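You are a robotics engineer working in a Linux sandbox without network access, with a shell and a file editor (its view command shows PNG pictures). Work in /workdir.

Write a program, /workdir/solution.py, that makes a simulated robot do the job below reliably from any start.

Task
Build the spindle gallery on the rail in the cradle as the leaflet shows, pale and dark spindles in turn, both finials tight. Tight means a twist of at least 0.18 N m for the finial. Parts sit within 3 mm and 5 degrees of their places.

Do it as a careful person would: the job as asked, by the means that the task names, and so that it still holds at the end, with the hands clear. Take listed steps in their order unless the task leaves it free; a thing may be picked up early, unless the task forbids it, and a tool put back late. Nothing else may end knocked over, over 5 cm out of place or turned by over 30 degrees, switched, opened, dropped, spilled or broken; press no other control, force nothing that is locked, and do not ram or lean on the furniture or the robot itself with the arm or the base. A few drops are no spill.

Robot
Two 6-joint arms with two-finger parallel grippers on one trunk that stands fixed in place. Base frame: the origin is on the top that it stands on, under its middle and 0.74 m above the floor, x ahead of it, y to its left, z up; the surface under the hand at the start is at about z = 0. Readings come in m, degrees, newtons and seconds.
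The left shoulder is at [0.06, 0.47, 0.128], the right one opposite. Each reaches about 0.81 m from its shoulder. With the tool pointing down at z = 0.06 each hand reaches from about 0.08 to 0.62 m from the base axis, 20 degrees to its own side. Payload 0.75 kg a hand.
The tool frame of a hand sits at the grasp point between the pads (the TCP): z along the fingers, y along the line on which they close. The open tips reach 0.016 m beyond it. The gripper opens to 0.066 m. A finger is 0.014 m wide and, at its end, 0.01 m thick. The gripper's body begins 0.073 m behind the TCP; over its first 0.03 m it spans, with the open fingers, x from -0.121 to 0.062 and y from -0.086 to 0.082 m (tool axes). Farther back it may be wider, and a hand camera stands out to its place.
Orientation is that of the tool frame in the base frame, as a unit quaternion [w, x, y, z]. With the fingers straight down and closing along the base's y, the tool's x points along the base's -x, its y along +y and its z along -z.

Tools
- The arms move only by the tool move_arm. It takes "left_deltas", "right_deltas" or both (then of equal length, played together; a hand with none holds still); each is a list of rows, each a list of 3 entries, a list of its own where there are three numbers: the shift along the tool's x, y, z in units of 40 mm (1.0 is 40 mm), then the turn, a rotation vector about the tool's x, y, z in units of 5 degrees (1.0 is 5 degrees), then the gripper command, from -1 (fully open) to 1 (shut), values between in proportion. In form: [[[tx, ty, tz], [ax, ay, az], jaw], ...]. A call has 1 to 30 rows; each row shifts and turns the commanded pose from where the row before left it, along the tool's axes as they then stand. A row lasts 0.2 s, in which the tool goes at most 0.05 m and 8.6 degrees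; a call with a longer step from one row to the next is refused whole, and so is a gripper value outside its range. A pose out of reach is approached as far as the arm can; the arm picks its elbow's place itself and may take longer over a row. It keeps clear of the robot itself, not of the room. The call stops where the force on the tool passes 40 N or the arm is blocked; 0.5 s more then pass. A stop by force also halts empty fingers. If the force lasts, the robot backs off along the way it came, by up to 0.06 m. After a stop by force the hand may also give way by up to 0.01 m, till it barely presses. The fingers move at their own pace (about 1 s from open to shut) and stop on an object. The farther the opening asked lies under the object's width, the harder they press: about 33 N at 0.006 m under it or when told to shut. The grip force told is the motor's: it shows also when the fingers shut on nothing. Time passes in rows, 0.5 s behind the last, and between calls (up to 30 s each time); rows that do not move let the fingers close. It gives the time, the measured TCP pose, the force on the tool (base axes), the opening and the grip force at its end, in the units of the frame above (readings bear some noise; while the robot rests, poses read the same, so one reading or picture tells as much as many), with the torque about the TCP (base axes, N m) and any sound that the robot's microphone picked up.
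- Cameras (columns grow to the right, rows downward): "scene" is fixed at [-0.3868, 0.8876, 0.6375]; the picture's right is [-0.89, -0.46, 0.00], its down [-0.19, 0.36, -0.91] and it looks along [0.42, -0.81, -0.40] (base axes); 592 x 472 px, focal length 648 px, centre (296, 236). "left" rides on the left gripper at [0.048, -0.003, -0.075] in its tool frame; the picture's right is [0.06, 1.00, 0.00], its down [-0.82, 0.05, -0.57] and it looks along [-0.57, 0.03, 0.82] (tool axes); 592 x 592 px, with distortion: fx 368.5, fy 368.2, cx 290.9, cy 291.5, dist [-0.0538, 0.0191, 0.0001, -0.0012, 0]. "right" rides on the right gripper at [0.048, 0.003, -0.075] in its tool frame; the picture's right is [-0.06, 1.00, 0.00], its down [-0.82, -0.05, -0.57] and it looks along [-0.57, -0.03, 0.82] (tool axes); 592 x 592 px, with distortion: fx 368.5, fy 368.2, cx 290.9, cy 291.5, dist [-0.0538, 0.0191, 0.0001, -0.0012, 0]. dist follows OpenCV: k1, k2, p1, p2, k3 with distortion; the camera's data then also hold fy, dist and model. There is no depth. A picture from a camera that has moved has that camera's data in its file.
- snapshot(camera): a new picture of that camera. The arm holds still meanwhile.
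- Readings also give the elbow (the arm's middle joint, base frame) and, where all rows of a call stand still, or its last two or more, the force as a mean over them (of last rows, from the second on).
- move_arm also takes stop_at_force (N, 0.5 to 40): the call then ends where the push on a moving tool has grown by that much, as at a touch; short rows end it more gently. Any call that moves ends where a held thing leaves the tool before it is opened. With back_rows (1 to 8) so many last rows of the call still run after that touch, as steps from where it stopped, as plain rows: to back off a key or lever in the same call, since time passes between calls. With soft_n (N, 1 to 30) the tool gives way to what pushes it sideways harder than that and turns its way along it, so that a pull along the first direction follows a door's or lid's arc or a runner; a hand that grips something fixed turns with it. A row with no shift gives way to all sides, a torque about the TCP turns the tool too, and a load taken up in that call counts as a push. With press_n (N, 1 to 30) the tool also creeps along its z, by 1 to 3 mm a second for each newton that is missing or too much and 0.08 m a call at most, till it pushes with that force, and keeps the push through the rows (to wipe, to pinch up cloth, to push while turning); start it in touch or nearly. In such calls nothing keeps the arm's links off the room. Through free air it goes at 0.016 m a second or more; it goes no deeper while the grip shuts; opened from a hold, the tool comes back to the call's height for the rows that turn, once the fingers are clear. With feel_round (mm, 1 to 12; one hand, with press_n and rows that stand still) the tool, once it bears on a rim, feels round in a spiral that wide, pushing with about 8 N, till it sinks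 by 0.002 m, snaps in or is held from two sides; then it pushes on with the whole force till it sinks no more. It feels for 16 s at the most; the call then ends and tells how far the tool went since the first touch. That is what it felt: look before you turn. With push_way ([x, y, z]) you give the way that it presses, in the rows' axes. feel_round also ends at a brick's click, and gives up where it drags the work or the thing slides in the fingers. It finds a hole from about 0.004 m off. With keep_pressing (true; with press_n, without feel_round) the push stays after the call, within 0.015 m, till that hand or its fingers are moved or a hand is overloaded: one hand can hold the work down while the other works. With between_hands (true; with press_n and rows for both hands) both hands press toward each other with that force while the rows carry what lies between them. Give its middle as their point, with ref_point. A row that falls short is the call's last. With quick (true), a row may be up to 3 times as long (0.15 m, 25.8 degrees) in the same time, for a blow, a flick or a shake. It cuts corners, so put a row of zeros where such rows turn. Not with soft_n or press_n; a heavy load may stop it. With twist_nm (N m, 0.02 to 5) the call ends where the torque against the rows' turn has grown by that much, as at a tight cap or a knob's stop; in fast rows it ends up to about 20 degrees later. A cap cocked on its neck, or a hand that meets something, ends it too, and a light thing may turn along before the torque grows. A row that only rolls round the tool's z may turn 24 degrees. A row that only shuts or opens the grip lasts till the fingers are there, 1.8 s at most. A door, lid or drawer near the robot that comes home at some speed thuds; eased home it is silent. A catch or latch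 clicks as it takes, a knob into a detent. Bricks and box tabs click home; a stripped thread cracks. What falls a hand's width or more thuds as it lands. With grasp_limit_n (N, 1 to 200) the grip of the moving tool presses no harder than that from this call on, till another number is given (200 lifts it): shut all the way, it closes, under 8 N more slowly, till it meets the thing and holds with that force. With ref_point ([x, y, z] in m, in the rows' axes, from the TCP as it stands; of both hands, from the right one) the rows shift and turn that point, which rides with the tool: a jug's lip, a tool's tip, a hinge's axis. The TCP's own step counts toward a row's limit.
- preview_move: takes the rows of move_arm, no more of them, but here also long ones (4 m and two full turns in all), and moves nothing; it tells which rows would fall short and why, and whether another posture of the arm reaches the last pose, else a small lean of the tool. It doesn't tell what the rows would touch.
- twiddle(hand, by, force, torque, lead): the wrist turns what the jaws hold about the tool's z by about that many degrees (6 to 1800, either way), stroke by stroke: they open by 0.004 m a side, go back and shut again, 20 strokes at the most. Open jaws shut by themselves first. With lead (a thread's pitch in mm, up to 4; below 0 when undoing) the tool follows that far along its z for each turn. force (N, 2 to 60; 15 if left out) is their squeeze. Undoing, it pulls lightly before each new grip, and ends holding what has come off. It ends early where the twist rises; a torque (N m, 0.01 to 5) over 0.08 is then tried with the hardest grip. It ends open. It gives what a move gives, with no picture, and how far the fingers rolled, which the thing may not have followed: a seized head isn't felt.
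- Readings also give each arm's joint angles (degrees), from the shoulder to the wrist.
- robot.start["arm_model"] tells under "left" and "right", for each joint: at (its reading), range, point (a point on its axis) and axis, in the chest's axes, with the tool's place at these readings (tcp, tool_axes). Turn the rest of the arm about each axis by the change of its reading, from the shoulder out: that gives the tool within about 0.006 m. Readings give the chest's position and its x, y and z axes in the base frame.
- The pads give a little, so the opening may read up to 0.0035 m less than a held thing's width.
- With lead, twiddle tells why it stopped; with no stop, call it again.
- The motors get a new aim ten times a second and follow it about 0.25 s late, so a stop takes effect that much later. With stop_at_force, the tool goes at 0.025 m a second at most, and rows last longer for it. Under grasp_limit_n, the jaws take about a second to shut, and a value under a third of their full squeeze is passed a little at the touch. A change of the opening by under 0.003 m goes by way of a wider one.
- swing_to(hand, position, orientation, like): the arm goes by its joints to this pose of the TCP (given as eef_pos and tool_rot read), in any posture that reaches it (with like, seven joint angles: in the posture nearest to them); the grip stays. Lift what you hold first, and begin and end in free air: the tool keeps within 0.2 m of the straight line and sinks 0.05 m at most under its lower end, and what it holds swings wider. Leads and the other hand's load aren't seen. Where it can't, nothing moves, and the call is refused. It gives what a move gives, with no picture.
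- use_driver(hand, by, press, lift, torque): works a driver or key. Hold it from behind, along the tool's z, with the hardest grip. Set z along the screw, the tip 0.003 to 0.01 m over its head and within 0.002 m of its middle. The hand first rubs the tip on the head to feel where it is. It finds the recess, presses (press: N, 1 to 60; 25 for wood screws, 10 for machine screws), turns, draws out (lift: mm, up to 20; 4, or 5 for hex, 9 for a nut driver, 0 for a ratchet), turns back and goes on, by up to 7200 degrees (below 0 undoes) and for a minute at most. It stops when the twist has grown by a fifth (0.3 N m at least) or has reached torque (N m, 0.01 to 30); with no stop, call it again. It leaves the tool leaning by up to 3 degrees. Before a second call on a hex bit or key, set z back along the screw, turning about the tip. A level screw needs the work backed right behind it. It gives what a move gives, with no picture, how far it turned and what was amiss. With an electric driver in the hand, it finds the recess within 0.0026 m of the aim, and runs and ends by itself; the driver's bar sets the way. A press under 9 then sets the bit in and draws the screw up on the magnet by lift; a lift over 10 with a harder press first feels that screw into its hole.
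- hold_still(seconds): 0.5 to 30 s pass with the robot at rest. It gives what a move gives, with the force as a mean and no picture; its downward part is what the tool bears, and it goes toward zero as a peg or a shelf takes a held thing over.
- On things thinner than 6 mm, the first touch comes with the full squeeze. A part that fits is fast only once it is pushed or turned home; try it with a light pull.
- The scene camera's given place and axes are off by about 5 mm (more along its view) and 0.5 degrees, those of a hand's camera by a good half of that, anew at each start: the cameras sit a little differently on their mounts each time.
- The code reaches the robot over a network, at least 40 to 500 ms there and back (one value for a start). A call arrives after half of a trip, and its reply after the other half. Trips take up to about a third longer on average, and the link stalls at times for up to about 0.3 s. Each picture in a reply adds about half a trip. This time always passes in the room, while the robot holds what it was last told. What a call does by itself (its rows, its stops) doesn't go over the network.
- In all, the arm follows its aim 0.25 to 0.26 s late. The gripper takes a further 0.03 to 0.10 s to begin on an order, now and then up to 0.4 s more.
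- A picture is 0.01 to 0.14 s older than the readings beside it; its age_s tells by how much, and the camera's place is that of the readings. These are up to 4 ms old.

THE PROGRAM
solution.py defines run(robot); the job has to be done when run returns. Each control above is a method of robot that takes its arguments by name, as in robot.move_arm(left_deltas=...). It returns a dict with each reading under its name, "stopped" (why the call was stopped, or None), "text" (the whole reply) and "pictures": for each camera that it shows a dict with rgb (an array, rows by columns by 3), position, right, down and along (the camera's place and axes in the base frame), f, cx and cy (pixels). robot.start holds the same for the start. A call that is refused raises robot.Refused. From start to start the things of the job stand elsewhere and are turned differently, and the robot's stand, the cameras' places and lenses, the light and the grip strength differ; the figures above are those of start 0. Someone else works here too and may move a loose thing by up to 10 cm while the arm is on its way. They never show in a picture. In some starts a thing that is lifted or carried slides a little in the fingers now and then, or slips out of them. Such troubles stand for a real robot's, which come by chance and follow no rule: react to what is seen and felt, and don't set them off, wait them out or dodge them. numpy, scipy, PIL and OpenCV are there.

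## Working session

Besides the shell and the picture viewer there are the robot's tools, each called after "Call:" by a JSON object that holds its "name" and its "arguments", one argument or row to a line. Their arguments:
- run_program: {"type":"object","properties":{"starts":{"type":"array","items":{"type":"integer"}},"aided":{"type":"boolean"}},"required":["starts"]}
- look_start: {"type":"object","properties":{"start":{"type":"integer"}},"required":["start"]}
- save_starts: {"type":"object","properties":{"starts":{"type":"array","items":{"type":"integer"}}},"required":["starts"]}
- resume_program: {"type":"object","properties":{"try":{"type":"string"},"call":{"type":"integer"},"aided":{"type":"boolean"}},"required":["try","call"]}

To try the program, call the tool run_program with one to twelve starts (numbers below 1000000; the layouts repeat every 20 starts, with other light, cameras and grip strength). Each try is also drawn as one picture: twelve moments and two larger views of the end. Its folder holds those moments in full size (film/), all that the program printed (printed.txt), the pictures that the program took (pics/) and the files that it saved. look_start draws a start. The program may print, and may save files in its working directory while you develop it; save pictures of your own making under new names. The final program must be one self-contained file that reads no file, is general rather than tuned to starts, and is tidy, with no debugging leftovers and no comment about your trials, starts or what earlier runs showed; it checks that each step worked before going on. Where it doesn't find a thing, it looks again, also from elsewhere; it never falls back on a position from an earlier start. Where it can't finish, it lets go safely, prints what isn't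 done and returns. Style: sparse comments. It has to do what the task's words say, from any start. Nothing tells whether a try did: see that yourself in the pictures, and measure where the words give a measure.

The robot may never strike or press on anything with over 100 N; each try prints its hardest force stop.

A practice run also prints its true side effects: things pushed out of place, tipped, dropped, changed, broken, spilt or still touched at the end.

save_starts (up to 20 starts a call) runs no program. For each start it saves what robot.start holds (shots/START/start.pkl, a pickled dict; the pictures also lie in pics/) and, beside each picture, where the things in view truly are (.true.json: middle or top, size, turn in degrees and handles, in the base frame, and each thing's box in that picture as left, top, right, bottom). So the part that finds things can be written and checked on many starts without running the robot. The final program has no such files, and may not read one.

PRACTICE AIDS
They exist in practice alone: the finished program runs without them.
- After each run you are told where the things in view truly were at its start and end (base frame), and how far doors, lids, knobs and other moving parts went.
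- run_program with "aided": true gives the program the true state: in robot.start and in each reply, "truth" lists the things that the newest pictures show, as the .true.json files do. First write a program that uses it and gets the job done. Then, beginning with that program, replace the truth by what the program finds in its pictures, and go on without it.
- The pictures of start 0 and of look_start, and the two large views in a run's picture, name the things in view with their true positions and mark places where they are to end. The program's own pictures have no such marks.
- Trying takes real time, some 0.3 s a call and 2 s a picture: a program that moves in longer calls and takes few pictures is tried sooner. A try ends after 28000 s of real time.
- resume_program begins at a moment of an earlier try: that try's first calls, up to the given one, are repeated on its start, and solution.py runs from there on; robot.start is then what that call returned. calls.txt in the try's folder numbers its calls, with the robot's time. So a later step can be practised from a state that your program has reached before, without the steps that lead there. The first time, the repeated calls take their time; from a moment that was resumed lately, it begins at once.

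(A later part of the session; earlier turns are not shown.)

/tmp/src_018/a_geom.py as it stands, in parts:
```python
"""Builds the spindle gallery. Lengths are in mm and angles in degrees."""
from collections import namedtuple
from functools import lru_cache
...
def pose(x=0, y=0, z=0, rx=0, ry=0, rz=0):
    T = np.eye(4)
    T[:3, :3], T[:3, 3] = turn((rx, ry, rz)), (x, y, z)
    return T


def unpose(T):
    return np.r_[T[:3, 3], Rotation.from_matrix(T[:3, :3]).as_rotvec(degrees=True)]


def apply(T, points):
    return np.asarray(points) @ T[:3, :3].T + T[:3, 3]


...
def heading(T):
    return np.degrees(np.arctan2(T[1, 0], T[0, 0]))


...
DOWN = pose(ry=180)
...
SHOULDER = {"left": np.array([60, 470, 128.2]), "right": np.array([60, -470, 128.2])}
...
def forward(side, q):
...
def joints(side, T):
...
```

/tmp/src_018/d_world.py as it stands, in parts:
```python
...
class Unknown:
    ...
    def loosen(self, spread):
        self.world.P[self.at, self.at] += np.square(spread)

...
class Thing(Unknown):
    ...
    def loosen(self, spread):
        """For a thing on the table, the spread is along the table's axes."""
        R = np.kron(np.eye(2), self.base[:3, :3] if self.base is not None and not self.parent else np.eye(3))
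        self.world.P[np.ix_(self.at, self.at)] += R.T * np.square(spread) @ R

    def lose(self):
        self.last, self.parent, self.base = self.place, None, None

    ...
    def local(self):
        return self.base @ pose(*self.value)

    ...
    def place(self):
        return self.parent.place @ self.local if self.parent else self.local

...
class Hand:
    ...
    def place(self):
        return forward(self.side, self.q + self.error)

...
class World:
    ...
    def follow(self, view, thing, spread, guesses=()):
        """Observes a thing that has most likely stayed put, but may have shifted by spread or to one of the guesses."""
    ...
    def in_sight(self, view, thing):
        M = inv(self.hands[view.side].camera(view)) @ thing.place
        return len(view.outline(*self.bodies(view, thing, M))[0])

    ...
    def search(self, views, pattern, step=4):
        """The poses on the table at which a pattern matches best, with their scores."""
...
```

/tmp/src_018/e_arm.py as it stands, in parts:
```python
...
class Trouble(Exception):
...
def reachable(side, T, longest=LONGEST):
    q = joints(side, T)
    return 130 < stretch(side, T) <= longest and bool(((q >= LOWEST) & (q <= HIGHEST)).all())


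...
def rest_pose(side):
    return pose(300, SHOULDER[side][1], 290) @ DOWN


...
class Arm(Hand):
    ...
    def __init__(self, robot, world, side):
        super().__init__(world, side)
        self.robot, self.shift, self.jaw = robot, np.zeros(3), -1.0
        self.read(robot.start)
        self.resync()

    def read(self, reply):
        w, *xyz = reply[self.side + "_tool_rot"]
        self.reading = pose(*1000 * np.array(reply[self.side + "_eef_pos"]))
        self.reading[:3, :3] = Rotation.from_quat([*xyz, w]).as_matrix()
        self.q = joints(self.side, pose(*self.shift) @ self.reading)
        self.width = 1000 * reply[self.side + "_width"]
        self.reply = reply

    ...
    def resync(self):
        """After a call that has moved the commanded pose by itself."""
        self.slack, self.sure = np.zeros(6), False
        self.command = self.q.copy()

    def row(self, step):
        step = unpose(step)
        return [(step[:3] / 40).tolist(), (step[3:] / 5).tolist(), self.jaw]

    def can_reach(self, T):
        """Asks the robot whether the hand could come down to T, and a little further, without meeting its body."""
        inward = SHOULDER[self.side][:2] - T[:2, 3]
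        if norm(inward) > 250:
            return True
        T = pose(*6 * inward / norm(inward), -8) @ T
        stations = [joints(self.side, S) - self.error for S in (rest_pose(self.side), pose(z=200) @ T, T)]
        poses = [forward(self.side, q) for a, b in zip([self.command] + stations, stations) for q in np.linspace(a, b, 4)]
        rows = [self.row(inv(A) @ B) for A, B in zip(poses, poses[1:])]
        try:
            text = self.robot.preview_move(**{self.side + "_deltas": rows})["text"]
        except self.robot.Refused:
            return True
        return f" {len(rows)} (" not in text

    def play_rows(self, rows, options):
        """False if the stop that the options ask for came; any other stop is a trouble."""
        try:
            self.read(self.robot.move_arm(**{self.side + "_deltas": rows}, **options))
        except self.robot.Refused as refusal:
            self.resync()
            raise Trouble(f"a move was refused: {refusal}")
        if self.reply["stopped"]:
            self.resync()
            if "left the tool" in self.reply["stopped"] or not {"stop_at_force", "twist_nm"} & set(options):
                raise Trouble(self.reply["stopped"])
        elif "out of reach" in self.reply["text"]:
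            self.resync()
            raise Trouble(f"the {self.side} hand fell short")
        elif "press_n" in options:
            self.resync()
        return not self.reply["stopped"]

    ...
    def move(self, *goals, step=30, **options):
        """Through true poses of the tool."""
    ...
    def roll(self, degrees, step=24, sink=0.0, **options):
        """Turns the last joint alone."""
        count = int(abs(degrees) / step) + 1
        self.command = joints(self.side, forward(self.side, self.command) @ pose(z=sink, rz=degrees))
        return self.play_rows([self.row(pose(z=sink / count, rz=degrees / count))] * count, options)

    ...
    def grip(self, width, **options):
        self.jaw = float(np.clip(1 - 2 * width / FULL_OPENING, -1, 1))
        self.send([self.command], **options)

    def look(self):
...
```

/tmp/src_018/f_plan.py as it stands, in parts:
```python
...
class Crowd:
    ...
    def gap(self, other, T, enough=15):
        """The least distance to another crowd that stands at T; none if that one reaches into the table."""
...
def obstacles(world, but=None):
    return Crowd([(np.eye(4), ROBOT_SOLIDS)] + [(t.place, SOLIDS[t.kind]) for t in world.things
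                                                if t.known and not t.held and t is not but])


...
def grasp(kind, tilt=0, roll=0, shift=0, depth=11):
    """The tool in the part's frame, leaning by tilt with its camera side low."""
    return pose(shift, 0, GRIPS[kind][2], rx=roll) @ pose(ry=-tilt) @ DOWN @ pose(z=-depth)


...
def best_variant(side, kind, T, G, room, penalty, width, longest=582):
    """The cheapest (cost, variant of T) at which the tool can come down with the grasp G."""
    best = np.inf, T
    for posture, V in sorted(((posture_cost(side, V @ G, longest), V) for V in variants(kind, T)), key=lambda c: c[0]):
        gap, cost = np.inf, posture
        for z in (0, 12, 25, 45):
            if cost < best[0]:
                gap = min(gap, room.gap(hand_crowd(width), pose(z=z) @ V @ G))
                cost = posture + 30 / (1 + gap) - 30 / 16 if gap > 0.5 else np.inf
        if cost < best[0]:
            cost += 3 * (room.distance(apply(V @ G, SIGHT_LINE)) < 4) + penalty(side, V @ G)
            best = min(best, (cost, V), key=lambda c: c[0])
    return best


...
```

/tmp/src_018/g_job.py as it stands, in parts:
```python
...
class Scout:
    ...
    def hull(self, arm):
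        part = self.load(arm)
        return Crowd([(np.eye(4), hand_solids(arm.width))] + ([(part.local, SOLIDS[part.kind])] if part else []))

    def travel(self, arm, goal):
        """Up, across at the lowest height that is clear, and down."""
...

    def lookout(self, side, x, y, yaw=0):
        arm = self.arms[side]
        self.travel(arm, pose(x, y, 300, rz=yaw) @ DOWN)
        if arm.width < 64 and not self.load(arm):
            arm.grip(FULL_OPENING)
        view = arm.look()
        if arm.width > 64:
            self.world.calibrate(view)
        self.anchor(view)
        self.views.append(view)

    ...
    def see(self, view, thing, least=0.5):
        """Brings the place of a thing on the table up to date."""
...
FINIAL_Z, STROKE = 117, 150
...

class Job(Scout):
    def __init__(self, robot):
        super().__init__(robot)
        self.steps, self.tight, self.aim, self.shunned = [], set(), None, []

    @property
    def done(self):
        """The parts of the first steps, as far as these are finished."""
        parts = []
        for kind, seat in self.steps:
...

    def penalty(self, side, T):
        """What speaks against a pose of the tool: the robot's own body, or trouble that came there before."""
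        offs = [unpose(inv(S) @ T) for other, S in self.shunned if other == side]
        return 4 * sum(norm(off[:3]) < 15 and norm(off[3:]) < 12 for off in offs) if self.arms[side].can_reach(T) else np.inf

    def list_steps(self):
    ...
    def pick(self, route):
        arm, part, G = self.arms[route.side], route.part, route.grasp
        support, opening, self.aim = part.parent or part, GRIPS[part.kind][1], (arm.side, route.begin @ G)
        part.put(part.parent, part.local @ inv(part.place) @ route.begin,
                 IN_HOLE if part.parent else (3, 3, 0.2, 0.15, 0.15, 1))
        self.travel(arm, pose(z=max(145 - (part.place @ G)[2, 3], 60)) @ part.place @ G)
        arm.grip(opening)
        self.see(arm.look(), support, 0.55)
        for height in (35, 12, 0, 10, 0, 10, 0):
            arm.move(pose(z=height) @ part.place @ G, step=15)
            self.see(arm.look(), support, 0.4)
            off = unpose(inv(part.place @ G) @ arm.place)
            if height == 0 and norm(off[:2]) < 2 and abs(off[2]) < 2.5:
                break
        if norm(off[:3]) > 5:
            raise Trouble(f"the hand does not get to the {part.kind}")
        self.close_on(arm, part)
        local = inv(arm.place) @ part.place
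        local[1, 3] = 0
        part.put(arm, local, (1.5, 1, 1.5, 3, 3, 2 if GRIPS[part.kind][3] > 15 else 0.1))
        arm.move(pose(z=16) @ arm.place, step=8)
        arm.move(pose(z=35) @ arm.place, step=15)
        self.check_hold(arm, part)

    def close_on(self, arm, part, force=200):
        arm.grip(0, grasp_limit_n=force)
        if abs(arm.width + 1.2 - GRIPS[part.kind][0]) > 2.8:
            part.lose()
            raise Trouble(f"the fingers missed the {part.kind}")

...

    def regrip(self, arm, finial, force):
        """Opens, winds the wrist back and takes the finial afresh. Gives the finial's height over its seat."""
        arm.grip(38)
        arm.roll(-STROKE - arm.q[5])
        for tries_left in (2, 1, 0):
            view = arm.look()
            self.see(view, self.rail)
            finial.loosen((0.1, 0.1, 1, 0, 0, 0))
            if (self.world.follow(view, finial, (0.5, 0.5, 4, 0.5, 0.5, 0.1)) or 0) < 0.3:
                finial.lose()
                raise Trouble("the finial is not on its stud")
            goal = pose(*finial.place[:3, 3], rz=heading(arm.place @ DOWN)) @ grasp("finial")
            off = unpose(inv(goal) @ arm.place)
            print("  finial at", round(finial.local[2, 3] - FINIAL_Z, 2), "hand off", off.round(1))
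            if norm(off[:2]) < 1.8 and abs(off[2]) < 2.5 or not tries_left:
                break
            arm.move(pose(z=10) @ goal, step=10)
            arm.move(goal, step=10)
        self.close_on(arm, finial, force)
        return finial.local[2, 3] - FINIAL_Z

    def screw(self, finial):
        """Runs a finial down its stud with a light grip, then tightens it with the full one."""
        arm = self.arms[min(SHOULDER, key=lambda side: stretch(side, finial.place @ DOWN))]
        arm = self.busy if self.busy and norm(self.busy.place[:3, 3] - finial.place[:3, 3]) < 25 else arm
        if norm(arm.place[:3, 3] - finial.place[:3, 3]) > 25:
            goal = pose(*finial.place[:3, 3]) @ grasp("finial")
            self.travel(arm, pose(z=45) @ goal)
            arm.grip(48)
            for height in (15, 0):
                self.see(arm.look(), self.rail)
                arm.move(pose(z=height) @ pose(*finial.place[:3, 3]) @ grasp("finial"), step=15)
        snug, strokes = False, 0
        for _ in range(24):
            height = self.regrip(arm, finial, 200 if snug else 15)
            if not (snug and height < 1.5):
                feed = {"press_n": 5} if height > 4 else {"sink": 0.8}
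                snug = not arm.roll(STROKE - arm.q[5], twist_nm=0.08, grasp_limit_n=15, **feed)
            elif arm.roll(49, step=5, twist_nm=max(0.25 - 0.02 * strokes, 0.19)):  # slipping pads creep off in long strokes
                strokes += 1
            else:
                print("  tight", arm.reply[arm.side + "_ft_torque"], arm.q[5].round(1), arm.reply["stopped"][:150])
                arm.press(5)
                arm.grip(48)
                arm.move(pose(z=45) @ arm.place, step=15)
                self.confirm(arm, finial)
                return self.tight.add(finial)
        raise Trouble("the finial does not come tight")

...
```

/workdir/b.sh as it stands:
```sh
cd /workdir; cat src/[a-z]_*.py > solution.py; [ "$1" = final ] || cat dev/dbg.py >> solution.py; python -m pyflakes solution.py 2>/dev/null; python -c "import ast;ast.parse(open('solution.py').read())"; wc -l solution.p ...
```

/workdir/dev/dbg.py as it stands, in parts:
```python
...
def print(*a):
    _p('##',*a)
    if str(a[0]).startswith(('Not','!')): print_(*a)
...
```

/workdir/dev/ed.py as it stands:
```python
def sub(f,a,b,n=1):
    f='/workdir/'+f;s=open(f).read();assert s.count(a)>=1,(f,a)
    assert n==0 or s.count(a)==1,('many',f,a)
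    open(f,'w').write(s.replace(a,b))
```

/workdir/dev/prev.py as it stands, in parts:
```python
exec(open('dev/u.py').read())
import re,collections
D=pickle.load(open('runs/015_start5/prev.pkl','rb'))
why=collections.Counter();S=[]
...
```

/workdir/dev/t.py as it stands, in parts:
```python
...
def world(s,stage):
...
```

```bash
cd /workdir && cat > /tmp/e.py <<'E'
exec(open('dev/ed.py').read())
sub('src/a_geom.py','from collections import namedtuple','import re\nfrom collections import namedtuple')
s=open('src/e_arm.py').read()
a=s.index('    def can_reach');b=s.index('    def play_rows')
s=s[:a]+'''    def cramp(self, T, width):
        """Asks the robot how near to its own body the hand would be at T with that opening: 0 (free) to 3 (barred)."""
        inward = np.r_[SHOULDER[self.side][:2] - T[:2, 3], 0]
        if norm(inward) > 250:
            return 0
        inward /= norm(inward)
        wider = (width - self.width) / 2 * abs(inward @ T[:3, 1])  # the robot answers for the present opening
        ends = [pose(*(margin + wider) * inward + (0, 0, -margin)) @ T for margin in (-5, 0, 6)]
        stations = [joints(self.side, S) - self.error for S in (rest_pose(self.side), pose(z=200) @ T, *ends)]
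        steps = [q for a, b in zip([self.command] + stations, stations[:3]) for q in np.linspace(a, b, 4)]
        poses = [forward(self.side, q) for q in steps + stations[3:]]
        rows = [self.row(inv(A) @ B) for A, B in zip(poses, poses[1:])]
        try:
            short = re.search(r"short: row ([\\d, ]+)", self.robot.preview_move(**{self.side + "_deltas": rows})["text"])
        except self.robot.Refused:
            return 0
        return sum(int(n) > len(rows) - 3 for n in short[1].split(",")) if short else 0

'''+s[b:]
open('src/e_arm.py','w').write(s)
sub('src/e_arm.py','''            self.resync()
            raise Trouble(f"the {self.side} hand fell short")
''','''            missed = norm(forward(self.side, self.command)[:3, 3] - forward(self.side, self.q)[:3, 3])
            self.resync()
            if missed > 20:
                raise Trouble(f"the {self.side} hand fell short")
''')
sub('src/f_plan.py','penalty(side, V @ G)','penalty(side, V @ G, width)')
sub('src/g_job.py','''    def penalty(self, side, T):''','''    def penalty(self, side, T, width):''')
sub('src/g_job.py','''        return 4 * sum(norm(off[:3]) < 15 and norm(off[3:]) < 12 for off in offs) if self.arms[side].can_reach(T) else np.inf
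''','''        repeats = sum(norm(off[:3]) < 15 and norm(off[3:]) < 12 for off in offs)
        return 4 * repeats + (0, 5, 15, np.inf)[self.arms[side].cramp(T, width)]
''')
sub('src/g_job.py','''        self.travel(arm, pose(z=max(145 - (part.place @ G)[2, 3], 60)) @ part.place @ G)
        arm.grip(opening)
        self.see(arm.look(), support, 0.55)
        for height''','''        hover = pose(z=max(145 - (part.place @ G)[2, 3], 60)) @ part.place @ G
        self.travel(arm, facing(arm, hover, part.place[:3, 3]))
        arm.grip(opening)
        self.see(arm.look(), support, 0.55)
        above = pose(*(part.place @ G - hover)[:2, 3]) @ hover
        if norm(above[:2, 3] - arm.place[:2, 3]) > 20:
            self.travel(arm, above)
        for height''')
sub('src/g_job.py','''class Job(Scout):
''','''def facing(arm, T, point):
    """T, drawn back as far as it takes to bring a point into the camera's view."""
    camera = T @ arm.mount
    for back in range(0, 160, 20):
        shift = -back * np.r_[camera[:2, 2], 0] / norm(camera[:2, 2])
        ray = point - camera[:3, 3] - shift
        if ray @ camera[:3, 2] > 0.84 * norm(ray):
            return pose(*shift) @ T
    return T


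class Job(Scout):
''')
s=open('src/g_job.py').read()
a=s.index('    def regrip');b=s.index('    def screw')
s=s[:a]+'''    def regrip(self, arm, finial, force):
        """Opens, rises, winds the wrist back and takes the finial afresh. Gives the finial's height over its seat."""
        def tool(height):
            return pose(*finial.place[:3, 3] + (0, 0, height), rz=heading(arm.place @ DOWN)) @ grasp("finial")

        arm.grip(40)
        arm.move(tool(16), step=10)
        arm.roll(-STROKE - arm.q[5])
        for heights in ((0,), (10, 0), (10, 0), ()):
            view = arm.look()
            self.see(view, self.rail)
            finial.loosen((0.1, 0.1, 1, 0, 0, 0))
            if (self.world.follow(view, finial, (0.5, 0.5, 4, 0.5, 0.5, 0.1)) or 0) < 0.3:
                finial.lose()
                raise Trouble("the finial is not on its stud")
            off = unpose(inv(tool(0)) @ arm.place)
            print("  finial at", round(finial.local[2, 3] - FINIAL_Z, 2), "hand off", off.round(1))
            if norm(off[:2]) < 1.8 and abs(off[2]) < 2.5:
                break
            for height in heights:
                arm.move(tool(height), step=10)
        self.close_on(arm, finial, force)
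        return finial.local[2, 3] - FINIAL_Z

'''+s[b:]
open('src/g_job.py','w').write(s)
sub('src/g_job.py','''        for _ in range(24):
            height''','''        for count in range(24):
            height''')
sub('src/g_job.py','''{"press_n": 5} if height > 4 else {"sink": 0.8}''','''{"press_n": 5} if height > 4 and count % 3 == 2 else {"sink": 0.8}''')
E
python /tmp/e.py && sed -n '/def screw/,/def advance/p' src/g_job.py
```

```text
    def screw(self, finial):
        """Runs a finial down its stud with a light grip, then tightens it with the full one."""
        arm = self.arms[min(SHOULDER, key=lambda side: stretch(side, finial.place @ DOWN))]
        arm = self.busy if self.busy and norm(self.busy.place[:3, 3] - finial.place[:3, 3]) < 25 else arm
        if norm(arm.place[:3, 3] - finial.place[:3, 3]) > 25:
            goal = pose(*finial.place[:3, 3]) @ grasp("finial")
            self.travel(arm, pose(z=45) @ goal)
            arm.grip(48)
            for height in (15, 0):
                self.see(arm.look(), self.rail)
                arm.move(pose(z=height) @ pose(*finial.place[:3, 3]) @ grasp("finial"), step=15)
        snug, strokes = False, 0
        for count in range(24):
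            height = self.regrip(arm, finial, 200 if snug else 15)
            if not (snug and height < 1.5):
                feed = {"press_n": 5} if height > 4 and count % 3 == 2 else {"sink": 0.8}
                snug = not arm.roll(STROKE - arm.q[5], twist_nm=0.08, grasp_limit_n=15, **feed)
            elif arm.roll(49, step=5, twist_nm=max(0.25 - 0.02 * strokes, 0.19)):  # slipping pads creep off in long strokes
                strokes += 1
            else:
                print("  tight", arm.reply[arm.side + "_ft_torque"], arm.q[5].round(1), arm.reply["stopped"][:150])
                arm.press(5)
                arm.grip(48)
                arm.move(pose(z=45) @ arm.place, step=15)
                self.confirm(arm, finial)
                return self.tight.add(finial)
        raise Trouble("the finial does not come tight")

    def advance(self):
```

```bash
cd /workdir && cat > /tmp/e.py <<'E'
exec(open('dev/ed.py').read())
s=open('src/g_job.py').read()
a=s.index('def facing');b=s.index('class Job(Scout)')
s=s[:a]+s[b:]
open('src/g_job.py','w').write(s)
sub('src/g_job.py','''    def lookout(self''','''    def vantage(self, arm, T, point):
        """T, drawn back to bring a point into the camera's view, as far as there is room."""
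        room, along = obstacles(self.world), (T @ arm.mount)[:2, 2]
        back = pose(*-25 * along / norm(along))
        for _ in range(6):
            ray = apply(inv(T @ arm.mount), point)
            if ray[2] > 0.83 * norm(ray) or room.gap(self.hull(arm), back @ T) < 12 or not reachable(arm.side, back @ T):
                break
            T = back @ T
        return T

    def lookout(self''')
sub('src/g_job.py','''        self.travel(arm, facing(arm, hover, part.place[:3, 3]))
        arm.grip(opening)
        self.see(arm.look(), support, 0.55)
        above = pose(*(part.place @ G - hover)[:2, 3]) @ hover
        if norm(above[:2, 3] - arm.place[:2, 3]) > 20:
            self.travel(arm, above)
''','''        vantage = self.vantage(arm, hover, part.place[:3, 3])
        self.travel(arm, vantage)
        arm.grip(opening)
        view = arm.look()
        if self.world.in_sight(view, support) > 20:
            self.see(view, support, 0.55)
        above = pose(z=hover[2, 3] - (part.place @ G)[2, 3]) @ part.place @ G
        if norm(above[:2, 3] - arm.place[:2, 3]) > 20:
            self.travel(arm, above)
''')
sub('src/g_job.py','''        vantage = self.vantage(arm, hover, part.place[:3, 3])
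        self.travel(arm, vantage)
''','''        self.travel(arm, self.vantage(arm, hover, part.place[:3, 3]))
''')
sub('src/g_job.py','''            goal = pose(*finial.place[:3, 3]) @ grasp("finial")
            self.travel(arm, pose(z=45) @ goal)
            arm.grip(48)
            for height in (15, 0):
                self.see(arm.look(), self.rail)
                arm.move(pose(z=height) @ pose(*finial.place[:3, 3]) @ grasp("finial"), step=15)
''','''            self.travel(arm, pose(*finial.place[:3, 3] + (0, 0, 45)) @ grasp("finial"))
            self.see(arm.look(), self.rail)
''')
E
python /tmp/e.py && sh b.sh && rm -rf /tmp/src_022 && cp -r src /tmp/src_022; cat dev/pl.py | head -40; cat dev/u.py
```

```text
1629 solution.py
exec(open('dev/u.py').read())
def world(s):
    W=World();T=truth(s);P={}
    def add(kind,M,parent=None):
        t=Thing(W,kind);t.put(parent,M,IN_HOLE);P.setdefault(kind,[]).append(t);return t
    for t in T:
        c=np.array(t['centre'])*1e3;k={'bottom rail':'rail','corner post':'post','pale spindle':'pale','dark spindle':'dark'}.get(t['name'],t['name'])
        if k=='leaflet': add(k,pose(c[0],c[1],rz=t['yaw'])@pose(y=-96.5))
        elif k in SOLIDS: add(k,pose(c[0],c[1],0 if k in('rail','post rack','spindle rack') else c[2],rz=t['yaw']))
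    for k,r in (('pale','spindle rack'),('dark','spindle rack'),('post','post rack')):
        for t in P.get(k,[]):
            if r in P: t.put(P[r][0],inv(P[r][0].place)@t.place,IN_HOLE)
    return W,P
if __name__=='__main__':
  for s in map(int,sys.argv[1:]):
    W,P=world(s);rail=P['rail'][0];t0=time.time();out=[]
    racks={k:(P[r][0],pl) for k,r,pl in (('pale','spindle rack',SPINDLE_PLACES),('dark','spindle rack',SPINDLE_PLACES),('post','post rack',POST_PLACES)) if r in P}
    seq=[('post',x,62) for x in(-128,128)]+[('pale',x,55) for x in(90,30,-30,-90)]+[('dark',x,55) for x in(60,0,-60)]+[('top rail',0,91)]+[('finial',x,117) for x in(-128,128)]
    done=[]
    for i,(k,x,z) in enumerate(seq):
      for rep in range(3):
        parts=[t for t in P.get(k,[]) if t not in done]
        if not parts: out.append('-');break
        pl=Planner(W,lambda *a:0);goal=Berth(rail,pose(x,0,z))
        def stop(part):
            if k in racks:
                B=[Berth(rail,pose(x,0,z)) for k2,x,z in seq[i+1:] if k2==k]+[Berth(racks[k][0],T) for T in racks[k][1]]
                return [b for b in B if all(norm(berth_place(b)[:3,3]-t.place[:3,3])>10 for t in W.things)]
            return pl.table_berths(part,PATTERNS[k].rests[0]@pose(rz=90))
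        f=pl.plan(parts,goal,stop)
        if not f: out.append(k[:2]+'NONE');parts[0].put(rail,pose(x,0,z),IN_HOLE);done.append(parts[0]);break
        out.append('%s%s%d/%.0f%s'%(k[:2],f.side[0].upper(),round(180-lean(f.grasp)),f.cost,'' if f.berth is goal else '*via%s'%(f.berth.local[:2,3].round(),)));f.part.put(*f.berth,IN_HOLE)
        if f.berth is goal: done.append(f.part);break
    print(s,' '.join(out),round(time.time()-t0),flush=True)
import os;os.environ['OMP_NUM_THREADS']='1';os.environ['OPENBLAS_NUM_THREADS']='1'
import glob,json,pickle,sys,time
sys.path.insert(0,'/workdir/dev')
for _f in sorted(glob.glob('/workdir/src/[a-z]_*.py')): exec(compile(open(_f).read(),_f,'exec'))
from mont import mont
from tru import truth
from PIL import Image
np.set_printoptions(suppress=True,linewidth=170,precision=2)
def loadpic(f):
    p=json.load(open(f[:-4]+'.json'));p['rgb']=np.array(Image.open(f).convert('RGB'));return p
def snaps(run):
    L=pickle.load(open(f'/workdir/runs/{run}/log.pkl','rb'))
    return [(side,d) for w,side,d in L if w=='snap']
def canvas(v,k=2,gamma=1):
    return cv2.resize((255*(np.clip(v.image,0,255)/255)**gamma).astype(np.uint8),None,fx=k,fy=k,interpolation=cv2.INTER_CUBIC)
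def dots(img,uv,col=(0,255,0),k=2):
    for u in uv:
        if np.abs(u).max()<3000: cv2.circle(img,(int((u[0]*k+(k-1)/2)*16),int((u[1]*k+(k-1)/2)*16)),14,col,-1,cv2.LINE_AA,4)
    return img
def placed(M,shape): return [(c,[apply(M,p) for p in ps]) for c,ps in shape]
```

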